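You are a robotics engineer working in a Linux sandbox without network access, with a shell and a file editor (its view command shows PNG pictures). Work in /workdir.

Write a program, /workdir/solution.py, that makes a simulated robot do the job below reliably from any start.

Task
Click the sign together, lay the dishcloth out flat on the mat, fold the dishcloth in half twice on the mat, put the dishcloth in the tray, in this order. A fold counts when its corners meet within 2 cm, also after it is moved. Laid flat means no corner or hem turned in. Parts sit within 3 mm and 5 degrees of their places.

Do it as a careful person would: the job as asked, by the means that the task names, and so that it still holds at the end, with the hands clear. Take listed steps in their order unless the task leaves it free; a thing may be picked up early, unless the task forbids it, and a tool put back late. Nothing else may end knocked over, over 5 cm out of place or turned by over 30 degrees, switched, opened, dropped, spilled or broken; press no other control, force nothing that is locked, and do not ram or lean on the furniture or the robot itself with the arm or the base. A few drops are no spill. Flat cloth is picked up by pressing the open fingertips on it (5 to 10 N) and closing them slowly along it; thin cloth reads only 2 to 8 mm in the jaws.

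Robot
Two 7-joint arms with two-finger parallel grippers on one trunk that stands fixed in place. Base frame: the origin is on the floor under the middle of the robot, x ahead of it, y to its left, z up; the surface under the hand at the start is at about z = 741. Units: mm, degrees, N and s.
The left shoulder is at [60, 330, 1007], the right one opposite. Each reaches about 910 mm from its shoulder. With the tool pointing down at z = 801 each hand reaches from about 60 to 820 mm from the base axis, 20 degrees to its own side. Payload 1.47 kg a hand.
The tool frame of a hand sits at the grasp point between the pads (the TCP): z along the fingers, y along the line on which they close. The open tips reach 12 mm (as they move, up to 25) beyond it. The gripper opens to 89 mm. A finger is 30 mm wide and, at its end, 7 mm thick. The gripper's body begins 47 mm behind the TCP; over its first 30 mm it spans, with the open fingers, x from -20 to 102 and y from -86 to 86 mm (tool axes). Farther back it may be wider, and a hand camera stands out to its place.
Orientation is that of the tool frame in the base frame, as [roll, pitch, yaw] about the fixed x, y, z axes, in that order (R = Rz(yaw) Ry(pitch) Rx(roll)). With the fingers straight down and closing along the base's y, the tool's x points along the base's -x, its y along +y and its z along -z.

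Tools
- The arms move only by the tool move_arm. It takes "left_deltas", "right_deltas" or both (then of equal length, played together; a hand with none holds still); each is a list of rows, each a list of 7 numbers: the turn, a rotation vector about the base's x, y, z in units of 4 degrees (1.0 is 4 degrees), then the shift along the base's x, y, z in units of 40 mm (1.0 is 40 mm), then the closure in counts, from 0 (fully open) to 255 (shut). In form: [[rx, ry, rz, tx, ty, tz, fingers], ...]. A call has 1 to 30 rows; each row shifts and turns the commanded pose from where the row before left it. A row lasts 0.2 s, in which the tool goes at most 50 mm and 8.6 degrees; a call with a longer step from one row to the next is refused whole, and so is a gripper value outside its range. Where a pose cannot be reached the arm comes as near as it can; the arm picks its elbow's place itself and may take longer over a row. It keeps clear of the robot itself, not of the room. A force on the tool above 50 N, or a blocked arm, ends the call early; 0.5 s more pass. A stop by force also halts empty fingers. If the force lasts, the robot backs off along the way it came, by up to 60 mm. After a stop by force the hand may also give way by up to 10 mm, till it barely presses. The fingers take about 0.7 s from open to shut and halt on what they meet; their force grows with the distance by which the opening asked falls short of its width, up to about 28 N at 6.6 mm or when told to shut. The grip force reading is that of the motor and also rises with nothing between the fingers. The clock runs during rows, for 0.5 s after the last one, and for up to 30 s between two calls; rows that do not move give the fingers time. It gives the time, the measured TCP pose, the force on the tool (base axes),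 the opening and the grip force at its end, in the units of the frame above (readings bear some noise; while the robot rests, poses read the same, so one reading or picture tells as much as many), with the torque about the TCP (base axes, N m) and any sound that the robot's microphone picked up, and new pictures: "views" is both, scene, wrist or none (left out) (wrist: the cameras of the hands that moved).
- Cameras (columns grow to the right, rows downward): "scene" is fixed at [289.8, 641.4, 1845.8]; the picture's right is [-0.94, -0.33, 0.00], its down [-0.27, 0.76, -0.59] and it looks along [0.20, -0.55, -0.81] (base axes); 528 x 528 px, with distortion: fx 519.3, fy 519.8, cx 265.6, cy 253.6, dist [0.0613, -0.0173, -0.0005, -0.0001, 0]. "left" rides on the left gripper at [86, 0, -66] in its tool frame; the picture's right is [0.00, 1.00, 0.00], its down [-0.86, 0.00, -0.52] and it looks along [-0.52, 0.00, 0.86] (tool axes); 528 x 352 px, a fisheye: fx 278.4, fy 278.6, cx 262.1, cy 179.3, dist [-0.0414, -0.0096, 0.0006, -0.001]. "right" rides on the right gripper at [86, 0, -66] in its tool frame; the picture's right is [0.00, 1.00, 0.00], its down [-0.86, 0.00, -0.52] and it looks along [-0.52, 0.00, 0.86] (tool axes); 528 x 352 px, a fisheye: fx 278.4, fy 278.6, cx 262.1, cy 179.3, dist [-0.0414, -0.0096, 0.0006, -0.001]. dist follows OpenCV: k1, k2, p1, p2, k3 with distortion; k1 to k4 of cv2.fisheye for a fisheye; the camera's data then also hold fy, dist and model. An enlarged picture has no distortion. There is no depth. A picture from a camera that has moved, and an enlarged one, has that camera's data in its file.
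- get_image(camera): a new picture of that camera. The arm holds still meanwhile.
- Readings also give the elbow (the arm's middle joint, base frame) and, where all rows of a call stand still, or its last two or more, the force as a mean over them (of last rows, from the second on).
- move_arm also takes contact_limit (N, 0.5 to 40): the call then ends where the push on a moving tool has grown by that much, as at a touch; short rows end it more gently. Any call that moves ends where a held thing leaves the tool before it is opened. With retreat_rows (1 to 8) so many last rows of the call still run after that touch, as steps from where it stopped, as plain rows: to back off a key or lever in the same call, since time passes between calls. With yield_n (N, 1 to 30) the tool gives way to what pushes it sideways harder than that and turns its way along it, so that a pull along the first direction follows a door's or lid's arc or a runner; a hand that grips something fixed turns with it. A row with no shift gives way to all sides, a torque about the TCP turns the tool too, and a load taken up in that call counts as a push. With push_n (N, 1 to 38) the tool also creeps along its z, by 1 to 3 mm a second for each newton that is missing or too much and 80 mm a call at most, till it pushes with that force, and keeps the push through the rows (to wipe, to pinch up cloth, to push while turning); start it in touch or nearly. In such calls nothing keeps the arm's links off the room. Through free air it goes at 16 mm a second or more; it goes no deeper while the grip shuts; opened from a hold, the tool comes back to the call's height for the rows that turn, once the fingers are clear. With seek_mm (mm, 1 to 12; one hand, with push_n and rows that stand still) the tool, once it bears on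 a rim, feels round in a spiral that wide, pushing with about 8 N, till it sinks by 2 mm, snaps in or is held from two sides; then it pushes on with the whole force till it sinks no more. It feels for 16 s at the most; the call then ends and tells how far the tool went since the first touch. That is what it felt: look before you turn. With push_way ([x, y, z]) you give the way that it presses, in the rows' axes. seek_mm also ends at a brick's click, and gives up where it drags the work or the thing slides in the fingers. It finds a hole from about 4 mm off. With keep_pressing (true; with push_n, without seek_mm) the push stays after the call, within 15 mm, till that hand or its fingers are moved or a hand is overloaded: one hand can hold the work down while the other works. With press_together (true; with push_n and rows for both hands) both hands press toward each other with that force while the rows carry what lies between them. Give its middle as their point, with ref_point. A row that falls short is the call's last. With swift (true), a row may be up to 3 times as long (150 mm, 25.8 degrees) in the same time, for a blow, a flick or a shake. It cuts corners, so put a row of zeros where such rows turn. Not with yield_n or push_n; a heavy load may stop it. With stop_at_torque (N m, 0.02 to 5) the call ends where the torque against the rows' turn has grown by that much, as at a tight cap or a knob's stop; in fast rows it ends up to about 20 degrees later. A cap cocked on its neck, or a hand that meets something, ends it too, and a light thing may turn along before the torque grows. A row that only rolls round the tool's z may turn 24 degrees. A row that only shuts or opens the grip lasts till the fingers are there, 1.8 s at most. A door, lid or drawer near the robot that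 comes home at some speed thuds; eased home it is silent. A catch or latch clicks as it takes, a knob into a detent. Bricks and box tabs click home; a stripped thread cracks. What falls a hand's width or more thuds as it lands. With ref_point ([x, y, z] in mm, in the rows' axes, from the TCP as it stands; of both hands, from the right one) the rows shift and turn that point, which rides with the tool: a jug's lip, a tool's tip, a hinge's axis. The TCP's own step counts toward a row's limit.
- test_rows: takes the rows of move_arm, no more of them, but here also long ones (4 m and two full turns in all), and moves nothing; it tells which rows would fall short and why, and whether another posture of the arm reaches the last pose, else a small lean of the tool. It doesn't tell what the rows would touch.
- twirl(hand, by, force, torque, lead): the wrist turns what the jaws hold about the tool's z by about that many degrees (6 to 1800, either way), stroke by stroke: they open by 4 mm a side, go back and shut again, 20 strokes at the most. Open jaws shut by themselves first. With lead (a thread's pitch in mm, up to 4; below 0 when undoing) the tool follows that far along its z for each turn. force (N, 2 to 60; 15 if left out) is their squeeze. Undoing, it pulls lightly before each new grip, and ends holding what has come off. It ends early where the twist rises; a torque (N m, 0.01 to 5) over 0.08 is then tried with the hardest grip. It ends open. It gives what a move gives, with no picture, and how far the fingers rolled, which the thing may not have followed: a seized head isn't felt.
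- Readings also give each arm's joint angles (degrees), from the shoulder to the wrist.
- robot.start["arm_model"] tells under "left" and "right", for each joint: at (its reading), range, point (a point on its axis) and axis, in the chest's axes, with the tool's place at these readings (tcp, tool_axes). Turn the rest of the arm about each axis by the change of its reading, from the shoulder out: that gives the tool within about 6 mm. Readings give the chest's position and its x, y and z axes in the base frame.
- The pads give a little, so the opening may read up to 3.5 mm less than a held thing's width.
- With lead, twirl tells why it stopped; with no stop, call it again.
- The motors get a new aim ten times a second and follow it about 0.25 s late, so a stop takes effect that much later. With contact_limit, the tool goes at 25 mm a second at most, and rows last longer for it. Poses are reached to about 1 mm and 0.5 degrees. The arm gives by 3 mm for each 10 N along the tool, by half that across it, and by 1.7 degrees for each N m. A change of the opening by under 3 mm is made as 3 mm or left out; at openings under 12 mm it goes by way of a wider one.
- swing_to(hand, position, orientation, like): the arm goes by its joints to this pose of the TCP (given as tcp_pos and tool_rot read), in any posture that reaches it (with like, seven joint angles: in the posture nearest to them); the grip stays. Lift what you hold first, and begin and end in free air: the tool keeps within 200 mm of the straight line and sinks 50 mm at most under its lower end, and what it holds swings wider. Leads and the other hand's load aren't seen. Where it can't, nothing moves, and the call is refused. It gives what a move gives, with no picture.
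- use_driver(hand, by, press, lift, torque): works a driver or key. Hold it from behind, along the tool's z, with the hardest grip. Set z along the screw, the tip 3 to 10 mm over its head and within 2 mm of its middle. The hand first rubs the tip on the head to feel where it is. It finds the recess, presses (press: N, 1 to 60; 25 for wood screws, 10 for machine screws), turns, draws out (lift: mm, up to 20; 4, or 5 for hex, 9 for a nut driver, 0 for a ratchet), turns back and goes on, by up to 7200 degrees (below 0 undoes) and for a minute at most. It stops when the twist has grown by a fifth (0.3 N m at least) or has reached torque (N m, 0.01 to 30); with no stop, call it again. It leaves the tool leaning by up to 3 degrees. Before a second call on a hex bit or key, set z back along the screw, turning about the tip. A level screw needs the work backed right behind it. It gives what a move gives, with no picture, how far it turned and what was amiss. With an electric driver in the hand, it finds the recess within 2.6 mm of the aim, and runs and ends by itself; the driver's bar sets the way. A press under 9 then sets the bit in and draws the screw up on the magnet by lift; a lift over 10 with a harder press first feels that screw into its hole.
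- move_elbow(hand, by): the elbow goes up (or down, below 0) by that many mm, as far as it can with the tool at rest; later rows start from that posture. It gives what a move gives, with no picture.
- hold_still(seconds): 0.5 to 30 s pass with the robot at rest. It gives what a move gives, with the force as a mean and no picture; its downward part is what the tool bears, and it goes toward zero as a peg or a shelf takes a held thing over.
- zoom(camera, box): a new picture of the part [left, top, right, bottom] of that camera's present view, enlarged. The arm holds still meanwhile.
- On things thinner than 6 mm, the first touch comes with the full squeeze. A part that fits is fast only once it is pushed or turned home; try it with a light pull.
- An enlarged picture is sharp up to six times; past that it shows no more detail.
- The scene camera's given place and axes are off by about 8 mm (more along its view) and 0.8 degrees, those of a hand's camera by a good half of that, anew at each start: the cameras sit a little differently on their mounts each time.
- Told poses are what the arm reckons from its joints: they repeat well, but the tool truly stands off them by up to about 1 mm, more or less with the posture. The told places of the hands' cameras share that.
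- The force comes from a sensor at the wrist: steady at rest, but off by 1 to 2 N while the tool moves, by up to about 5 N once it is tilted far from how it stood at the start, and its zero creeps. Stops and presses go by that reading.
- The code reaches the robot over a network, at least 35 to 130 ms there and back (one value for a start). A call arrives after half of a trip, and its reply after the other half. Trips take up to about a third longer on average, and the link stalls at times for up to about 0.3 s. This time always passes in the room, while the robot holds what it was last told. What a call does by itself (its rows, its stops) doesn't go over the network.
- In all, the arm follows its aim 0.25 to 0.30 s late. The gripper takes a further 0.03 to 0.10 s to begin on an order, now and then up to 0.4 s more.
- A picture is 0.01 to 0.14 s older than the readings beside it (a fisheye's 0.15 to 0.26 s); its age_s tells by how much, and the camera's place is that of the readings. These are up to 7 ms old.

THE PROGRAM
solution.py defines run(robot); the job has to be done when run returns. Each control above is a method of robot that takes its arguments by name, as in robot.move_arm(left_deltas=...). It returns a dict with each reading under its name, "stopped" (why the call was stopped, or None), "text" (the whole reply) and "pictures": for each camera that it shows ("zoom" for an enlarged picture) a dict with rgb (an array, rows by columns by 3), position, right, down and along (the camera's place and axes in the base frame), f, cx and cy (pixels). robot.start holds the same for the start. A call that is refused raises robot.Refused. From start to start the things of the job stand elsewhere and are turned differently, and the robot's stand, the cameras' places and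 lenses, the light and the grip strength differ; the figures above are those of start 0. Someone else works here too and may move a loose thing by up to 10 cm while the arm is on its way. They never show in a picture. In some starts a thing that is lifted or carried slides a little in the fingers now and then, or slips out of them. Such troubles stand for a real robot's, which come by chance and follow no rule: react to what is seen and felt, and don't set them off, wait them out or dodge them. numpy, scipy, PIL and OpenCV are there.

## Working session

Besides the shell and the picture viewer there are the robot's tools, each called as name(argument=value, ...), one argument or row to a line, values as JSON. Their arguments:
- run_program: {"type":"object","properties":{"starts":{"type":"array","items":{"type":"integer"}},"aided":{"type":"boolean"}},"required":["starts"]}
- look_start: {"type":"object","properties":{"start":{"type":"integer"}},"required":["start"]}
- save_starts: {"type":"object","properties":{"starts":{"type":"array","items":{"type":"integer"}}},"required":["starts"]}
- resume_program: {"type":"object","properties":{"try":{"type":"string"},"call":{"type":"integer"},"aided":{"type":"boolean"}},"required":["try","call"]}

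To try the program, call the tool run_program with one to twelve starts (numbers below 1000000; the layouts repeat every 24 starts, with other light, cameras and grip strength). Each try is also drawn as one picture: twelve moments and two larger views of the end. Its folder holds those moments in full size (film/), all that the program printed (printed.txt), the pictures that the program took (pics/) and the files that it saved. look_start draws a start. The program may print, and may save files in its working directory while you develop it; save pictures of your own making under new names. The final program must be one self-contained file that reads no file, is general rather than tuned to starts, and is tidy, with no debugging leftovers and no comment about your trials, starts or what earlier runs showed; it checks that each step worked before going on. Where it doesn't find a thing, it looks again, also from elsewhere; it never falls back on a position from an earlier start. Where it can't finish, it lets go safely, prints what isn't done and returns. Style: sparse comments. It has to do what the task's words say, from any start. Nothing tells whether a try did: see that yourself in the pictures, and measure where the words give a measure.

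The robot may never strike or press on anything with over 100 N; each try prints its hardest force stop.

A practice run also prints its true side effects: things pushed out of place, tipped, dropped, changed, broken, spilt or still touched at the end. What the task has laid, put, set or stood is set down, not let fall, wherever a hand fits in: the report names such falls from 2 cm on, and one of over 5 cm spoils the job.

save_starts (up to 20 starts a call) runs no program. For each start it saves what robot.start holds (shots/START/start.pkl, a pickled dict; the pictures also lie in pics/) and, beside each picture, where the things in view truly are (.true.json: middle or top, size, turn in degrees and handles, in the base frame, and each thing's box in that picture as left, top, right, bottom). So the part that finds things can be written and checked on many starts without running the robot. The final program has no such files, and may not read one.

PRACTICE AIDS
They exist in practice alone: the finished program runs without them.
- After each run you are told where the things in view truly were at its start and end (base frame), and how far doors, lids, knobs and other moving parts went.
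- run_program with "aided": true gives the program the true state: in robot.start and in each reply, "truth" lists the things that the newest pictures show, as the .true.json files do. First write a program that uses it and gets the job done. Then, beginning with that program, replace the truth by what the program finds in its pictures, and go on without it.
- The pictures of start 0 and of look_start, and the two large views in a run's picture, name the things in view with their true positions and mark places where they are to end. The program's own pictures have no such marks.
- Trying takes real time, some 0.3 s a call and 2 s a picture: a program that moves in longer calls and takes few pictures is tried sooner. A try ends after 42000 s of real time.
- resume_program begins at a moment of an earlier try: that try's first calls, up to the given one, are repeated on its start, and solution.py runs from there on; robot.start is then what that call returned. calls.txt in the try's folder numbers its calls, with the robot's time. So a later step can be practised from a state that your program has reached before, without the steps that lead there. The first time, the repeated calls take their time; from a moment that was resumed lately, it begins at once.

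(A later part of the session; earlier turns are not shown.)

resume_program(
  try="168_start77",
  call=203,
  aided=true,
)

```text
start 77: the program ran to its end; ended at 396 s after 33 calls; force stops 0; side effects: none; picture: runs/174_start77/film.png
truly, at the start (base frame, mm): card frame middle [683.0, -55.0, 768.0], turned -178.0 degrees; offer card middle [697.0, 162.0, 778.0], turned -103.0 degrees; header clip middle [634.0, 251.0, 755.0], turned 95.0 degrees; sign post middle [738.0, -223.0, 749.0], turned 125.0 degrees; sign post middle [677.0, -166.0, 749.0], turned -86.0 degrees; dishcloth middle [400.0, 307.0, 739.0], its own corners [[221.0, 406.0, 675.0], [227.0, 132.0, 738.0], [622.0, 213.0, 741.0], [561.0, 488.0, 741.0]], 100% lying open; mat top [440.0, -50.0, 741.0], turned -90.0 degrees; show tray top [524.0, -487.0, 744.0], turned -81.0 degrees; sign foot middle [665.0, 50.0, 752.0], turned -90.0 degrees; card block middle [696.0, 162.0, 750.0], turned -103.0 degrees; tray middle [524.0, -487.0, 771.0], turned -81.0 degrees
truly, at the end (base frame, mm): card frame middle [683.0, -55.0, 768.0], turned -178.0 degrees; offer card middle [697.0, 162.0, 778.0], turned -103.0 degrees; header clip middle [634.0, 251.0, 755.0], turned 95.0 degrees; sign post middle [738.0, -223.0, 749.0], turned 125.0 degrees; sign post middle [677.0, -166.0, 749.0], turned -86.0 degrees; dishcloth middle [514.0, -491.0, 749.0], its own corners [[561.0, -388.0, 748.0], [536.0, -377.0, 755.0], [538.0, -376.0, 754.0], [542.0, -379.0, 747.0]], 28% lying open; mat top [440.0, -50.0, 741.0], turned -90.0 degrees; show tray top [524.0, -487.0, 744.0], turned -81.0 degrees; tray middle [524.0, -487.0, 771.0], turned -81.0 degrees
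#8 tray m0.92 a1.01 yaw 102 [[-2,-5,-4],[4,0,2],[-17,-19,-1]] SPREAD 29
#9 over 17 seen 11 [544,-377,749]
#29 tray m0.93 a1.02 yaw 108 [[-3,-4,-7],[2,0,1],[-18,-19,-6]] SPREAD 28
#30 over 18 seen 14 [538,-376,754]
```

```bash
cd /workdir && echo "168_start82 rp=3,n=2" > dev/cfgs.txt
```

```text
(no output)
```

resume_program(
  try="168_start82",
  call=157,
  aided=true,
)

```text
start 82: the program ran to its end; ended at 344 s after 51 calls; force stops 0; side effects: none; picture: runs/175_start82/film.png
truly, at the start (base frame, mm): card frame middle [700.0, -240.0, 768.0], turned -79.0 degrees; offer card middle [743.0, 162.0, 778.0], turned -100.0 degrees; header clip middle [721.0, 269.0, 755.0], turned -3.0 degrees; sign post middle [676.0, -98.0, 750.0], turned -20.0 degrees; sign post middle [767.0, -70.0, 749.0], turned 109.0 degrees; dishcloth middle [461.0, 312.0, 740.0], its own corners [[267.0, 431.0, 698.0], [274.0, 153.0, 736.0], [673.0, 198.0, 741.0], [637.0, 477.0, 741.0]], 100% lying open; mat top [490.0, -50.0, 741.0], turned -90.0 degrees; show tray top [592.0, -472.0, 744.0], turned -91.0 degrees; sign foot middle [715.0, 50.0, 752.0], turned -90.0 degrees
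truly, at the end (base frame, mm): card frame middle [700.0, -240.0, 768.0], turned -79.0 degrees; offer card middle [743.0, 162.0, 778.0], turned -100.0 degrees; header clip middle [721.0, 269.0, 755.0], turned -3.0 degrees; sign post middle [676.0, -98.0, 750.0], turned -20.0 degrees; sign post middle [767.0, -70.0, 749.0], turned 109.0 degrees; dishcloth middle [502.0, -464.0, 752.0], its own corners [[547.0, -358.0, 765.0], [537.0, -358.0, 767.0], [533.0, -358.0, 764.0], [537.0, -364.0, 754.0]], 25% lying open; mat top [490.0, -50.0, 741.0], turned -90.0 degrees; show tray top [592.0, -472.0, 744.0], turned -91.0 degrees; tray middle [592.0, -472.0, 772.0], turned -91.0 degrees
#8 tray m0.88 a0.95 yaw 95 [[-3,-9,-4],[-4,1,2],[-16,-8,4]] SPREAD 19
#9 over 16 seen 6 [565,-366,749]
#28 tray m0.88 a0.94 yaw 100 [[-3,-7,-11],[-4,0,2],[-17,-5,-5]] SPREAD 19
#29 over 17 seen -0 [549,-362,758]
#47 tray m0.88 a0.93 yaw 106 [[-2,-7,-10],[-4,-1,3],[-13,-4,1]] SPREAD 16
#48 over 13 seen -5 [533,-358,764]
```

```bash
cd /workdir; cat src/i_fold.py; cat src/j_main.py; cat src/dbg.py; cat fin.sh mk.sh
```

```text
# ---------------------------------------------------------------- folding

END_BITE = 44


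def ease(n):
    return (1 - cos(180 * ramp(n))) / 2


def strip_place(rig):
    """Place and direction for the first fold: in easy reach, pointing at the tray, and so far from it that a hand gets at its end."""
    first = rig.mat[0] + X * np.clip(530 - rig.mat[0][0], -30, 30)
    yaw = np.clip(bearing(first - X * 22 - tray_goal(rig.tray, first)), 78, 102)
    places = first + np.outer(range(0, 91, 5), Y)
    shapes = rig.right.shape(places - heading(yaw) * 188 + Z * tip(52), np.tile(tool(yaw - 90), (len(places), 1, 1)), 52)
    return places[np.minimum(rig.clearance(shapes, floor=False), 12).argmax()], yaw


def tray_goal(tray, p):
    """The point on the tray's long axis, near its middle, that is best reached from p."""
    return tray.centre + tray.R[:, 0] * np.clip((p - tray.centre) @ tray.R[:, 0], -65, 65)


def fold_track(p, R, middle, goal, way, twist, hang=151):
    """Lifts the cloth till it hangs and lays it down, dragging the hem at first so that it trails."""
    lay = polyline([(-hang - 30, hang), (-hang - 15, hang - 20), (60 - hang, hang - 50), (-3, 11), (-2, 10)], 16)
    top = goal - way * (hang + 30)
    centres = ([(middle + Z * hang * t, 0) for t in (0, *ramp(12))]
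               + [(middle + (top - middle) * t + Z * hang, t) for t in (*ease(14), 1, 1, 1)]
               + [(goal + way * d + Z * z, 1) for d, z in (*lay, (0, 7))])
    return [(centre + turn(Z, twist * t) @ (p - middle), turn(Z, twist * t) @ R) for centre, t in centres]


def bear_on(hands, push):
    """Presses the open fingertips down and rolls each tool till both its fingers bear alike."""
    idle = [(hand.force, hand.torque) for hand in hands]
    tools = [hand.aim_R for hand in hands]
    for rows in (8, 5, 5, 5, 5):
        together(hands, [[(None, R, None)] * rows for R in tools], push_n=push, push_way=DOWN)
        axes, levers = [np.cross(R[:, 1], Z) for R in tools], []
        for hand, (force, torque), axis in zip(hands, idle, axes):
            load = hand.force - force
            levers.append((1000 * (hand.torque - torque) @ axis - tip(hand.opening) * load @ hand.R[:, 1]) / max(load[2], 3))
        dbg2('level', np.round(levers))  #dbg
        if np.abs(levers).max() < 4:
            break
        tools = [turn(axis, np.clip(lever, -35, 35) * push / 260) @ R for axis, lever, R in zip(axes, levers, tools)]


def pinch(hands, opening):
    together(hands, [[(None, None, None)] * 3] * len(hands))
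    bear_on(hands, 8)
    closing = [(None, None, opening * (1 - t)) for t in ramp(10)] + [(None, None, 0)] * 2
    together(hands, [closing] * len(hands), push_n=8, push_way=DOWN)
    dbg2('pinch', [float(hand.width) for hand in hands])  #dbg
    if min(hand.width for hand in hands) < 1.2:
        together(hands, [[(hand.aim_p + Z * 6, None, w) for w in (20, 40, 50, 50)] for hand in hands])
        rise(hands)
        raise Failed("the cloth was not pinched")


def fold_lengthwise(rig, cloth, place, yaw):
    """Pinches both ends of the middle line, lifts the cloth till it hangs double and lays it down toward the robot."""
    ends = (cloth.corners[1] + cloth.corners[2]) / 2, (cloth.corners[0] + cloth.corners[3]) / 2
    middle, along = (ends[0] + ends[1]) / 2, unit(ends[0] - ends[1])
    way, choices = heading(yaw + 90), []
    for hand, end in zip(rig.hands, ends):
        p = end - along * hand.sign * 22 + Z * tip(50)
        tracks = [fold_track(p, tool(bearing(along) + spin), middle, place + way * 70, way, yaw - bearing(along)) for spin in (0, 180)]
        choices.append(stances(hand, tracks, 50, marks=12))
    pair = best_pair(*choices)
    hands = approach(pair, 50)
    pinch(hands, 50)
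    together(hands, [[(p, R, None) for p, R in stance.track[1:]] for stance in pair])
    dbg2('held', [float(h.width) for h in hands])  #dbg
    together(hands, [[(hand.aim_p + way * w / 2, None, w) for w in (10, 20, 30, 40, 50, 50)] for hand in hands])
    rise(hands)


def scoop(stance, outward, bite, thickness):
    """Takes all layers at an edge: one finger holds them down while the other, bearing on the mat, sweeps them up."""
    hand, opening, R, axis = stance.hand, bite + 8, stance.track[0][1], np.cross(outward, Z)
    roll, push = np.degrees(thickness / (opening + 7)), 11
    approach([stance], opening)
    hand.play(hand.line(R=turn(axis, -roll) @ R) + [(None, None, None)] * 3)
    force, torque = hand.force, hand.torque
    for _ in range(5):
        together([hand], [[(None, turn(axis, -roll) @ R, None)] * 6], push_n=push)
        load = hand.force - force
        miss = 0.08 * (opening + 7) - (1000 * (hand.torque - torque) @ axis - tip(opening) * load @ outward) / max(load[2], 3)
        dbg2('miss %.1f roll %.2f' % (miss, roll), hand.p, load)  #dbg
        if abs(miss) < 4:
            break
        roll += np.clip(miss, -20, 20) * push / 220
    start = hand.aim_p
    sweep = [(start - outward * opening / 2 * t, turn(axis, -roll - 2.2 * t) @ R, opening * (1 - t)) for t in ramp(10)]
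    together([hand], [sweep + [(None, None, 0)] * 6], push_n=push)
    low = hand.aim_p
    w = float(hand.width)  #dbg
    together([hand], [hand.line(low + Z * 30 - outward * 3, R, step=8) + [(None, None, None)] * 2])
    dbg('scoop', w, float(hand.width))  #dbg
    if not 2.65 < hand.width < 20:
        together([hand], [hand.line(low + Z * 10, step=8) + [(low + Z * 10 + outward * w / 2, None, w) for w in range(14, 85, 14)]])
        rise([hand])
        raise Failed("not all layers of the cloth were taken")


def flip_track(p, R, along, goal, pull):
    """Draws the scooped end back and carries it over; there one finger stays put while the end unrolls, then brushes over it."""
    lifted = p + along * (END_BITE / 2 + 7) + Z * 30
    begin = lifted - along * (pull + min(21, 3 * pull))
    end = goal - along * (END_BITE + CFG['d1']) + Z * (16 + tip(0))
    drag = [lifted + (begin - lifted) * t for t in ease(8)]
    arc = [begin + (end - begin) * s + Z * 120 * sin(180 * t) for s, t in zip(ease(28), ramp(28))]
    release = [end + along * w / 2 for w in (12, 20, 30, 40, 50, 60, 70, 70)]
    brush = [end + along * (35 + d) - Z * z for d, z in polyline([(0, 0), (10, 9), (42, 9), (54, 0)], 9)]
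    return [(q, R) for q in (p, *drag, *arc, *release, *brush)]


def far_end(hand, place):
    """The strip's left end, which the camera of the lifting hand sees near the given place."""
    stub = Cloth(bare_chart(hand.rig, [hand.eye.wide()], place[1] - 110), (110, 141))
    dbg('far', hand.side, round(float(stub.match), 2), stub.yaw, fmt(stub.end(1) - place))  #dbg
    return stub.end(1) if stub.match > 0.6 and norm(stub.end(1) - place) < 30 else place


def fold_across(rig, strip):
    """Scoops up the right end, draws the strip onto the mat and turns that end over onto the other; returns where the cloth then lies."""
    along, across, end = strip.R[:, 0], strip.R[:, 1], strip.end(1)
    p = strip.end(-1) + along * (END_BITE / 2 - 4) + Z * (tip(END_BITE + 8) + 2)
    pull = np.clip((end - rig.mat[0]) @ along - 205, 0, 70)
    end = end - along * pull
    tracks = [flip_track(p, tool(bearing(along) + spin), along, end, pull) for spin in (90, -90)]
    stance = easiest([stance for hand in rig.hands for stance in stances(hand, tracks, END_BITE + 8, marks=16)])
    hand = stance.hand
    scoop(stance, -along, END_BITE, 2.2)
    overrun = 8 * (hand.width < 4.55)  # a thin pleat unrolls farther than a thick one
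    together([hand], [[(p, R, None) for p, R in stance.track[1:23]]])
    QUIETLY(laid, rig, 'top %.0f' % pull, np.cross(Z, along), along)  #dbg
    shift = along * ((far_end(hand, end) - end) @ along - overrun) + across * (0.14 * pull - 3.5)
    openings = [None] * 14 + [12, 20, 30, 40, 50, 60] + [70] * 20
    rows = [(p + shift * min(1, i / 8), R, w) for i, ((p, R), w) in enumerate(zip(stance.track[23:], openings))]
    for phase in (rows[:14], rows[14:22], rows[22:]):
        together([hand], [phase])
        QUIETLY(laid, rig, {id(rows[0]): 'down', id(rows[14]): 'open'}.get(id(phase[0]), 'brushed'), np.cross(Z, along), along)  #dbg
    rise([hand])
    return end + shift - along * 100


def spine(quarter):
    """The middle of the second crease, in the cloth's frame."""
    return np.array([quarter.edge(0, -1, -3, 25), -3])


def pat(rig, quarter, local, push):
    """Presses the shut fingertips on a place of the folded cloth, which flattens its bends there."""
    p = quarter.point(local) + Z * (tip(0) + 22)
    tracks = [[(p - Z * down, tool(quarter.yaw + spin)) for down in (0, 18)] for spin in (90, -90)]
    hands = approach([easiest([stance for hand in rig.hands for stance in stances(hand, tracks, 0, marks=2)])], 0)
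    together(hands, [hands[0].line(p - Z * 12, step=3)])
    together(hands, [[(None, None, None)] * 12], push_n=push, push_way=DOWN)
    rise(hands)


def smooth(rig, quarter):
    """Flattens the corners, which the grip has left bent, and the spine, where the next grip goes."""
    pat(rig, quarter, quarter.corner((1, -1)) + (-14, 14), 6)
    pat(rig, quarter, spine(quarter) + (7, 0), 8)


# ---------------------------------------------------------------- putting the cloth away

def see_tray(rig):
    """Places the tray afresh and returns a chart of it."""
    rig.left.park()
    tray = rig.tray
    views = [view for d in (-70, 70) for view in look_down(rig.right, at(tray.centre, TABLE) + tray.R[:, 0] * d)]
    views = views or look_down(rig.right, at(tray.centre, TABLE) + (-60, 90, 0))
    if not views:
        raise Failed("no camera can be brought over the tray")
    find_tray(rig, Chart(views))
    return Chart(views, rig.tray.centre - (210, 130, 0), rig.tray.centre + (210, 130, 0))


def ways_over(tray, p, outward):
    """Tracks that draw the cloth by its spine over the tray's rim and lay it on the floor behind.

    On the way the fingers point ahead, which leaves the top layer slack, so that the rim does not shift it.
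    """
    across = tray.R[:, 1]
    goal = tray_goal(tray, p)
    ahead, length = unit(at(goal - p, 0)), norm(at(goal - p, 0))
    rim = length - 137 / abs(ahead @ across)
    way = polyline([(0, 30), (max(5, rim - 130), 35), (max(10, rim - 50), 105), (rim + 130, 105), (length + CFG['dx'] + 3, 40), (length + CFG['dx'], 24)], 12)
    for spin, lean in itertools.product((90, -90), (36, 28, 20, 12)):
        R, axis, twist = tool(bearing(outward) + spin), np.cross(Z, ahead), wrap(bearing(ahead) - bearing(outward))
        track = []
        leans = np.r_[-22 * np.minimum(1, np.arange(1, len(way) - 1) / 7), (lean + 22) * ramp(14) - 22]
        for i, ((s, z), leaning) in enumerate(zip([*way, *way[-1:].repeat(12, 0)], leans)):
            now = turn(axis, leaning) @ turn(Z, twist * min(1, (i + 1) / 10)) @ R
            track.append((at(p, MAT) + ahead * s + Z * z - now[:, 2] * tip(0), now))
        parted = track[-1][0] + turn(axis, lean) @ -ahead * 14
        leaving = [(parted + ahead * 35 * t + Z * 60 * t * t, now) for t in ramp(8)]
        yield [(p, R), *track, *leaving], (45 - lean) / 3


def put_away(rig, quarter, bite):
    """Scoops up the spine, which lies toward the tray, and draws the cloth in."""
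    hand, outward = rig.right, -quarter.R[:, 0]
    p = quarter.point(spine(quarter)) - outward * (bite / 2 - 4) + Z * (tip(bite + 8) + 2)
    tracks, drawbacks = zip(*ways_over(rig.tray, p - outward * (bite / 2 + 7) + Z * 30, outward))
    stance = easiest(stances(hand, [[(p, track[0][1]), *track] for track in tracks], 34, np.array(drawbacks), 24))
    dbg2('way', stance.cost.round(1), stance.track[-1][1][:, 2], 'heading %.0f' % bearing(stance.track[-9][0] - p))  #dbg
    scoop(stance, outward, bite, 3.4)
    rows = [(p, R, None) for p, R in stance.track[2:]]
    laid(rig, 's', np.cross(outward, Z), -outward)  #dbg
    together([hand], [rows[:-8]])
    QUIETLY(laid, rig, 'c', np.cross(outward, Z), -outward)  #dbg
    up = hand.aim_R[:, 1] * np.sign(hand.aim_R[2, 1])
    together([hand], [[(hand.aim_p + up * (w - 6) / 2, None, w) for w in (14, 22, 34, 34)] + rows[-8:]])
    rise([hand])
    hand.move(at(rig.tray.centre, 960), tool(bearing(hand.aim_R[:, 0])))


def overhang(laid):
    """How far the top sheet's free corner has swung out beyond the others."""
    return laid.edge(1, 1, 85, 50) - laid.edge(1, -1, 85, 50) - QUARTER[1]


def straighten(rig, laid, overhang):
    """Turns the top sheet back, under the open fingertips, about the corner where the two creases meet."""
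    pivot, opening = laid.point(laid.corner((-1, 1))), CFG['ro']
    yaws = laid.yaw - np.degrees(overhang / 200) * np.linspace(1, 0, 10)
    tracks = [[(pivot + turn(Z, yaw) @ (CFG['rx'], -CFG['ry'], 12 + tip(opening)), tool(yaw + spin)) for yaw in yaws] for spin in (0, 180)]
    if 'mv' in CFG: tracks = [[(t[0][0] + laid.R @ (CFG['mv'][1], CFG['mv'][0], 0) * s, turn(Z, CFG['mv'][2] * s) @ t[0][1]) for s in np.linspace(0, 1, 10)] for t in tracks]  #dbg
    stance = easiest(stances(rig.right, tracks, opening))
    hands = approach([stance], opening)
    together(hands, [[(None, None, None)] * 3])
    bear_on(hands, CFG['rp'])
    level, z = stance.track[0][1].T @ rig.right.aim_R, rig.right.aim_p[2]
    where(rig, 'pressed')  #dbg
    together(hands, [[(at(p, z), R @ level, None) for p, R in stance.track]], push_n=CFG['rp'], push_way=DOWN)
    where(rig, 'slid')  #dbg
    for k in range(CFG.get('st', 0)): together(hands, [[(rig.right.aim_p + Z * 3, None, None)]]); where(rig, 'up')  #dbg
    rise(hands)
    where(rig, 'risen')  #dbg


# ---------------------------------------------------------------- the job

def persist(rig, step, *arguments):
    """Runs a step, which begins by looking, until it has worked."""
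    for attempt in range(3):
        try:
            return step(rig, attempt, *arguments)
        except Failed as why:
            print(f"Trying again: {why}.")
            back_off(rig)
    raise Hopeless("it failed three times")


def first_fold(rig, attempt):
    cloth = lay_out(rig, rig.mat[0] + Y * (0 if attempt else 350))
    rig.left_to_do.pop("laying the cloth out", None)
    with contextlib.suppress(Failed):
        see_tray(rig)
    place, yaw = strip_place(rig)
    dbg('place', fmt(place - rig.mat[0]), round(yaw)); ORDER[:] = [ORDER[i] for i in (1, 2, 3, 0)]  #dbg
    fold_lengthwise(rig, cloth, place, yaw)
    return place


def second_fold(rig, attempt, place):
    strip = see_cloth(rig, place, HALF)
    report(rig, strip, 'strip')  #dbg
    if not strip.is_neat(0.88 - 0.03 * attempt):
        raise Failed("the first fold is not neat")
    return fold_across(rig, strip)


def into_tray(rig, attempt, place):
    see_tray(rig)
    quarter = see_cloth(rig, place, QUARTER)
    report(rig, quarter, 'quarter'); rig.right.eye.zoom(quarter.p, 260)  #dbg
    if not quarter.is_neat(0.88 - 0.03 * attempt):
        raise Failed("the second fold is not neat")
    smooth(rig, quarter)
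    quarter = see_cloth(rig, place, QUARTER)
    report(rig, quarter, 'quarter')  #dbg
    rig.left_to_do.pop("folding the cloth", None)
    put_away(rig, quarter, 25 + 3 * attempt)


def check_tray(rig, attempt):
    laid = Cloth(see_tray(rig), QUARTER)
    report(rig, laid, 'tray'); rig.right.eye.zoom(laid.p, 300)  #dbg
    if laid.match < 0.7:
        raise Hopeless("the cloth does not lie folded in the tray")


def withdraw(rig):
    """Sets down whatever is still held and takes the hands away."""
    for hand in rig.hands:
        with contextlib.suppress(Failed):
            if hand.held:
                put_aside(hand)
    for hand in rig.hands * 2:
        with contextlib.suppress(Failed):
            back_off(rig)
            hand.park()


def do_sign(rig):
    build_sign(rig)
    rig.left_to_do.pop("clicking the sign together")


def do_cloth(rig):
    place = persist(rig, first_fold)
    place = persist(rig, second_fold, place)
    persist(rig, into_tray, place)
    persist(rig, check_tray)
    rig.left_to_do.pop("putting the cloth in the tray")


def run(robot):
    rig = Rig(robot)
    rig.left_to_do = dict.fromkeys(("clicking the sign together", "laying the cloth out", "folding the cloth", "putting the cloth in the tray"))
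    try:
        survey(rig)
        do_sign(rig)
        keep(rig); sign_report(rig)  #dbg
        do_cloth(rig)
    except Exception as why:
        print(f"Stopped: {why}.")
    withdraw(rig)
    print(f"Not done: {'; '.join(rig.left_to_do)}." if rig.left_to_do else "Done.")

# ======== development only
import pickle, time
np.set_printoptions(precision=2, suppress=True, linewidth=200)
LOG = []; CAP=1300; VERBOSE=False
_call = Rig.call
def _logged(self, control, **a):
    if len(LOG)>CAP: raise Hopeless("call cap")
    r = _call(self, control, **a); LOG.append(r)
    if r.get('stopped') and 'contact_limit' not in a and 'left the tool' not in r['stopped']:
        dbg2('STOP', r['stopped'][:150], *[(s[0], r[s+'_tcp_pos'], r[s+'_tool_rot'], r[s+'_ft_force'], r[s+'_wrist_torque'], np.round(r[s+'_joint angles']).tolist()) for s in ('left','right')])
    return r
Rig.call = _logged
def show(h, tag=''):
    r = h.rig.reading; s = h.side
    extra = ' / '.join(l for l in r['text'].split('\n') if l and not l.startswith(('left_', 'right_', 'chest', 'time', 'left joints', 'right joints')))
    print(tag, '#%d' % len(LOG), 't', r['time'], s[0], r[s + '_tcp_pos'], r[s + '_tool_rot'], 'F', r[s + '_ft_force'], 'T', r[s + '_wrist_torque'], 'w', r[s + '_gripper_width'], 'q', np.round(r[s + '_joint angles']).astype(int).tolist(), extra)
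def truth(rig, name, say=True):
    for r in LOG[::-1] + [rig.robot.start]:
        t = [t for t in r.get('truth') or [] if t['name'] == name]
        if t:
            if say: print('  T', name, [(k.get('centre', k.get('top')), k.get('yaw'), k.get('tilt'), k.get('foot_top_z')) for k in t])
            return t
def dzoom(h, P, size):
    p, R = h.p, h.R
    Q = np.array([[0, 1, 0], [-.8567, 0, -.5158], [-.5158, 0, .8567]]) @ (R.T @ (P - p) - [86, 0, -66])
    r = np.hypot(Q[0], Q[1]) + 1e-9; th = np.arctan2(r, Q[2]); d = th * (1 - .0414 * th ** 2)
    u = 278 * d * Q[:2] / r + [264, 176]; hw = min(174, size / 2 / norm(Q) * 278); u = np.clip(u, hw, [528 - hw, 352 - hw])
    return h.rig.call('zoom', camera=h.side, box=[int(u[0] - hw), int(u[1] - hw), int(u[0] + hw), int(u[1] + hw)])['pictures']['zoom']
def dlook(P, yaw, elev, dist):
    R = tool(yaw, 90 - elev + 31)
    return np.array(P) - R @ [-.5158, 0, .8567] * dist - R @ [86, 0, -66], R
def nextcfg():
    import fcntl; lock=open('/workdir/dev/lock','w'); fcntl.flock(lock,fcntl.LOCK_EX)
    L = open('/workdir/dev/cfgs.txt').read().strip().split('\n'); open('/workdir/dev/cfgs.txt', 'w').write('\n'.join(L[1:]) + '\n'); print('CFG', L[0]); return eval('dict(%s)' % L[0])
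def true_part(t):
    cls={'sign foot':Foot,'sign post':Post,'card frame':Frame,'offer card':Card,'header clip':Clip}[t['name']]
    R=turn(Z,t['yaw'])
    if cls is Post and t['tilt']>45: R=R@turn(Y,90)
    if cls is Card: R=R@turn(X,-t['tilt'])
    q=cls(np.zeros(3),R); q.place(np.array(t['centre'],float)-R[:,2]*q.height/2,R)
    if cls in (Foot,Frame) and q.p[2]<745: q.place(at(q.p,TABLE),R)
    return q
def true_scene(rig,T):
    M=np.array(T['mat'][0]['top']); F=at(M+[225,100,0],740)
    rig.parts=[Foot(F,turn(Z,-90))]+[true_part(t) for n in ('sign post','card frame','offer card','header clip') for t in T[n]]
    c=T['offer card'][0]; rig.fixtures['block']=[Box(at(np.array(c['centre'])-heading(c['yaw']+90)*1.5,TABLE+10),turn(Z,c['yaw']),(76,28,20))]
    t=T['show tray'][0]; rig.tray=Box(at(t['top'],772),turn(Z,t['yaw']+90),(412,280,64)); rig.fixtures['tray']=walls(rig.tray)
    t=T['leaflet'][0] if 'leaflet' in T else dict(centre=F+[185,30,0],yaw=-90)
    c=np.array(t['centre'],float); R=turn(Z,t['yaw'])
    rig.fixtures['leaflet']=[Box(at(c,873)+R@[0,s*46,0],R@turn(X,s*19),(420,10,282)) for s in (1,-1)]
    return M
_measure=measure; SHOTS=[]; KEEP=False; KEEP_HUNT=True; MUTE=None
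def measure(rig,part,views,*a,**k):
    p0,R0=part.centre,part.R; before=part.pose; s=_measure(rig,part,views,*a,**k)
    if KEEP: pickle.dump(dict(name=part.name,before=before,after=part.pose,held=bool(part.holder),a=a,k=k,screens=[(b.centre,b.R,b.half*2) for b in screens(rig,part)],views=[({**v.picture,'rgb':cv2.imencode('.png',v.picture['rgb'])[1]},v.p,v.R,v.width,v.mount) for v in views]),open('m%03d.pkl'%len(SHOTS),'wb'))
    if MUTE is not None: MUTE.append(s)
    else: (dbg if s<.62 or norm(part.centre-p0)>3.5 else dbg2)('  meas m%d'%len(SHOTS),part.name,'sup %.2f'%s,part.centre.round(1),'d',(part.centre-p0).round(1),turn_between(R0,part.R).round(1))
    for v in views:
        im=(255*(v.rgb/255)**.7).astype(np.uint8); pts=np.vstack([outline(v,placed(m.look()[0],*m.pose),screens(rig,m),2)[0] for m in rig.parts if m.stands_on(part)])
        for u in v.project(pts): cv2.circle(im,tuple((u*8).round().astype(int).tolist()),11,(0,255,0),-1,shift=3)
        cv2.putText(im,'%d %s %.2f'%(len(LOG),part.name,s),(5,30),0,1,(255,0,255),2); cv2.imwrite('m%03d.jpg'%len(SHOTS),im[...,::-1]); SHOTS.append(0)
    return s
def all_truth(rig):
    T={}
    for r in [rig.robot.start]+LOG:
        for t in r.get('truth') or []: T.setdefault(t['name'],{})[tuple(np.round(np.array(t.get('centre',t.get('top')))/30)) if 'post' in t['name'] else 0]=t
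    return {k:list(v.values()) for k,v in T.items()}

def dbg2(*a): print('#%d'%len(LOG),*a,file=open('log.txt','a'))
def dbg(*a): dbg2(*a); QUIET or print('#%d'%len(LOG),*a)
QUIET=True
def _failed(self,*a):
    import traceback; dbg2('FAILED',*a,'<',' '.join(f.name for f in traceback.extract_stack()[-2:-7:-1])); Exception.__init__(self,*a)
Failed.__init__=_failed
_rec=recognise
def recognise(rig,part,eye):
    global MUTE
    MUTE=[]; ok=_rec(rig,part,eye); (dbg2 if ok else dbg)(' rec m%d'%len(SHOTS),part.name,ok,np.round(MUTE,2),part.centre.round()); MUTE=None
    return ok
def corners_true(rig,fresh=False):
    if fresh: rig.call('get_image',camera='scene')
    t=truth(rig,'dishcloth',False)
    return np.array(t[0]['own_corners'])[ORDER or [0,1,2,3]] if t else np.zeros((4,3))
def spread(C): return max(norm(a-c) for a in C for c in C)
def fmt(a): return str(np.round(a).astype(int).tolist()).replace(' ','')
ORDER=[]
def report(rig,cloth,tag):
    C=corners_true(rig,True); M=rig.mat[0]; head='%s m%.2f a%.2f yaw %.0f'%(tag,cloth.match,cloth.area/cloth.size.prod(),cloth.yaw)
    if not C.any(): return dbg(head)
    dbg2(tag,fmt(C-M))
    if tag in ('open','cover'):
        C0=np.array(truth(rig,'dishcloth',False)[0]['own_corners']); ORDER[:]=[int(((C0-C0.mean(0))@d).argmax()) for d in ((-1,-1,0),(-1,1,0),(1,1,0),(1,-1,0))]
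        err=max(min(norm(c[:2]-k[:2]) for k in cloth.corners) for c in C)
        return dbg(head,'at',fmt((cloth.p-M)[:2]),'warp %.0f err %.0f'%(cloth.warp,err),'w',fmt(cloth.widths))
    v=cloth.R[:,0]*np.sign(cloth.R[1,0]); u=np.cross(v,Z)*CFG['way']
    if tag=='strip': dbg('shear',fmt([(cloth.edge(0,s,45,15)-cloth.edge(0,s,-45,15))*141/90 for s in (1,-1)]))
    if tag=='strip': return dbg(head,'B-T left,right',fmt((C[0]-C[1])@np.array([u,v]).T),fmt((C[3]-C[2])@np.array([u,v]).T))
    dbg(head,fmt((C[[0,2,3]]-C[1])@np.array([u,v,Z]).T),'SPREAD %.0f'%spread(C))
def hung(rig,tag,u):
    C=corners_true(rig,True); w=[float(h.width) for h in rig.hands if h.opening==0]
    if not C.any(): return dbg(tag,w)
    if spread(C)>200: return dbg(tag,fmt((C[0]-C[1])@np.array([u,-Z]).T),fmt((C[3]-C[2])@np.array([u,-Z]).T),w)
    u=u*np.sign((truth(rig,'dishcloth',False)[0]['centre']-C.mean(0))@u); dbg(tag,fmt((C[[0,2,3]]-C[1])@np.array([u,-Z]).T),'S%.0f'%spread(C),w)
def recall(robot):
    p=[t for t in robot.start['truth'] if t['name']=='dishcloth'][0]['centre']
    for n in range(24):
        for f in __import__('glob').glob('/workdir/shots/%d/pics/*.true.json'%n):
            j=__import__('json').load(open(f)); j=j if isinstance(j,list) else next(v for v in j.values() if isinstance(v,list))
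            if any(t['name']=='dishcloth' and norm(np.subtract(t['centre'],p))<2.5 for t in j):
                rig=restore(robot,sorted(__import__('glob').glob('/workdir/states/%d.pkl'%(72+n)))[0]); fake_sign(rig); rig.layout=72+n; return rig
def keep(rig,name='state.pkl'):
    pickle.dump(dict(tray=(rig.tray.centre,rig.tray.R,rig.tray.half*2),mat=rig.mat,low=rig.low,high=rig.high,fixtures={k:[(b.centre,b.R,b.half*2) for b in v] for k,v in rig.fixtures.items()},parts=[(q.name,q.pose) for q in rig.parts],mounts=[h.eye.mount for h in rig.hands]),open(name,'wb'))
def restore(robot,path):
    st=pickle.load(open(path,'rb')); rig=Rig(robot); rig.mat,rig.low,rig.high=st['mat'],st['low'],st['high']
    rig.fixtures={k:[Box(*b) for b in v] for k,v in st['fixtures'].items()}
    if len(rig.fixtures['tray'])==1: rig.tray=rig.fixtures['tray'][0]
    else: rig.tray=Box(*st['tray'])
    rig.fixtures['tray']=walls(rig.tray)
    rig.parts=[{'foot':Foot,'post':Post,'frame':Frame,'card':Card,'clip':Clip}[n](*pose) for n,pose in st['parts']]
    for h,m in zip(rig.hands,st['mounts']): h.eye.mount,h.eye.landmark=m,at(rig.parts[0].p,TABLE)
    return rig
def fake_sign(rig):
    f=rig.all(Foot)[0]; rig.fixtures['sign']=[Box(f.p+Z*85,f.R,(96,22,170))]
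CFG=dict(ro=70,rx=160,ry=70,rp=3,sk=0,a=70,up=1,Hs=130,ln=-22,film=0,snap=0,hd=0,iron=8,w0=45,pn=6,bite=25,sh=3.5,zb=7,d1=11,pull=0,way=-1,H=105,dx=62,gx=65,px=530,al=12,v=12,so=-3)
def peek(rig,tag,zoom=None):
    C=corners_true(rig,True); dbg(tag,fmt(C-rig.mat[0]),'spread %.0f'%spread(C) if spread(C)<100 else '')
    return C
def shot(rig,tag):
    if not CFG['pics']: return
    peek(rig,tag); pic=LOG[-1]['pictures']['scene']; v=View(pic,Z,np.eye(3),0); u=v.project(at(rig.mat[0],800)); u=np.clip(u,110,418)
    rig.call('zoom',camera='scene',box=[int(k) for k in (*(u-110),*(u+110))])
def trace(rig,tag,way,second):
    if second or not CFG['trace']: return
    C=corners_true(rig,True); a,b=rig.left.p,rig.right.p; u=unit(at(a-b,0)); d=(C-(a+b)/2)@u
    dbg2(tag,'hem %.1f'%d.mean(),fmt(d)); CFG.setdefault('hems',[]).append(round(d.mean(),1))
def scene_box(rig,P,hw):
    pic=[r for r in LOG if 'scene' in (r.get('pictures') or {})][-1]['pictures']['scene']; u=np.clip(View(pic,Z,np.eye(3),0).project(P),hw,528-hw)
    return [int(k) for k in (*(u-hw),*(u+hw))]
def laid(rig,tag,u,v):
    C=corners_true(rig,True)
    if not C.any(): return dbg(tag)
    dbg(tag,fmt((C[[0,2,3]]-C[1])@np.array([u,v,Z]).T),'y%.0f'%(C[1]-rig.mat[0])[1])
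def QUIETLY(f,*a):
    global QUIET
    q,QUIET=QUIET,True; f(*a); QUIET=q
def sign_report(rig):
    T=rig.call('get_image',camera='scene').get('truth') or []
    f=[t for t in T if t['name']=='sign foot']
    if f: dbg('SIGN',*[t['name'].split()[-1]+fmt(np.subtract(t['centre'],at(f[0]['centre'],0))) for t in T if t['name'] in ('sign post','card frame','offer card','header clip')])
def where(rig,tag):
    C=corners_true(rig,True); dbg2(tag,fmt(C),fmt(rig.right.p),'%.0f'%bearing(rig.right.R[:,1]),fmt(rig.right.force))
    if CFG.get('st'): rig.call('get_image',camera='right')
#!/bin/bash
# final build: src without dbg lines, CFG inlined
cd /workdir; python3 - <<'P'
import glob,re
s=''.join(open(f).read() for f in sorted(glob.glob('src/[a-z]_*.py')))
s=''.join(l for l in s.splitlines(True) if not l.rstrip().endswith('#dbg'))
CFG=eval(re.search(r"CFG=(dict\(.*\))",open('src/dbg.py').read())[1])
s=re.sub(r"CFG\['(\w+)'\]",lambda m:repr(CFG[m[1]]),s)
open('solution.py','w').write(s)
P
python3 -m pyflakes solution.py 2>/dev/null; grep -nE "dbg|CFG|report\(" solution.py
#!/bin/bash
cd /workdir; cat src/[a-z]_*.py src/dbg.py dev/$1.py > solution.py
```

```bash
cd /workdir; cat dev/e77.py; cat dev/e69.py; cat dev/cfgs.txt; ls
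```

```text
def run(robot):
    global QUIET; QUIET=False
    name,line=open('/workdir/dev/cfgs.txt').read().strip().split(' ',1); CFG.update(eval('dict(%s)'%line))
    n=int(name.split('start')[1])
    if 'arm_model' not in robot.start:
        robot.start['arm_model']=pickle.load(open('/workdir/shots/%d/start.pkl'%(n%24),'rb'))['arm_model']
    for s in ('left','right'): robot.start.setdefault('pictures',{}).update(robot.get_image(camera=s)['pictures'])
    robot.start.update({k:v for k,v in robot.hold_still(seconds=.5).items() if k!='pictures'})
    rig=restore(robot,'/workdir/runs/%s/state.pkl'%name); ORDER[:]=[3,2,1,0]
    for k in range(CFG.get('n',2)+1):
        cloth=Cloth(see_tray(rig),QUARTER); report(rig,cloth,'tray'); rig.right.eye.zoom(cloth.p,300)
        C=corners_true(rig); over=-(C[3]-C[1])@cloth.R[:,1]; dbg('over %.0f seen %.0f'%(over,overhang(cloth)),fmt(C[1]))
        if over<6 or k==CFG.get('n',2): break
        straighten(rig,cloth,over*CFG.get("g",1))
def run(robot):
    global QUIET; c=CFG; QUIET=True
    rig=recall(robot); keep(rig); rig.left_to_do=collections.defaultdict(int,{"putting the cloth in the tray":0})
    line=[l for l in open('/workdir/dev/cfgs.txt') if l.startswith(('%d '%rig.layout,'* '))][0].split(' ',1)[1].strip(); dbg2('CFG',line)
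    c.update(eval('dict(%s)'%line))
    try: do_cloth(rig)
    except (Failed,Hopeless) as why: print('FAILED',why); peek(rig,'end')
168_start82 rp=3,n=2
dev
fin.sh
lastz.sh
lastz2.sh
lg.sh
mk.sh
ms.sh
ov.sh
pics
pk.sh
runs
shots
solution.py
src
start0
states
tmp
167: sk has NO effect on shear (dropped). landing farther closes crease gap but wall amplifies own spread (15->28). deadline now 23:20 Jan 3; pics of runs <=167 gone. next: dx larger
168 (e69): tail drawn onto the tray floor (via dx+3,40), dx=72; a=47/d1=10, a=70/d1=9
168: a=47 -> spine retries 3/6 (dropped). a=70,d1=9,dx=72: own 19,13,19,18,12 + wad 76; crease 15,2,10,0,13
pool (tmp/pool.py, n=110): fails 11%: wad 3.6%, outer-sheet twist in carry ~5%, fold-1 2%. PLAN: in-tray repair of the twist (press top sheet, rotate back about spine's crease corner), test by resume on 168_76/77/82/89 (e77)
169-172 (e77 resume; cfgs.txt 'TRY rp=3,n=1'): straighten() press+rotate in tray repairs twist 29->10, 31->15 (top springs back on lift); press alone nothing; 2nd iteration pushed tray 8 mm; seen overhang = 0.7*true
```

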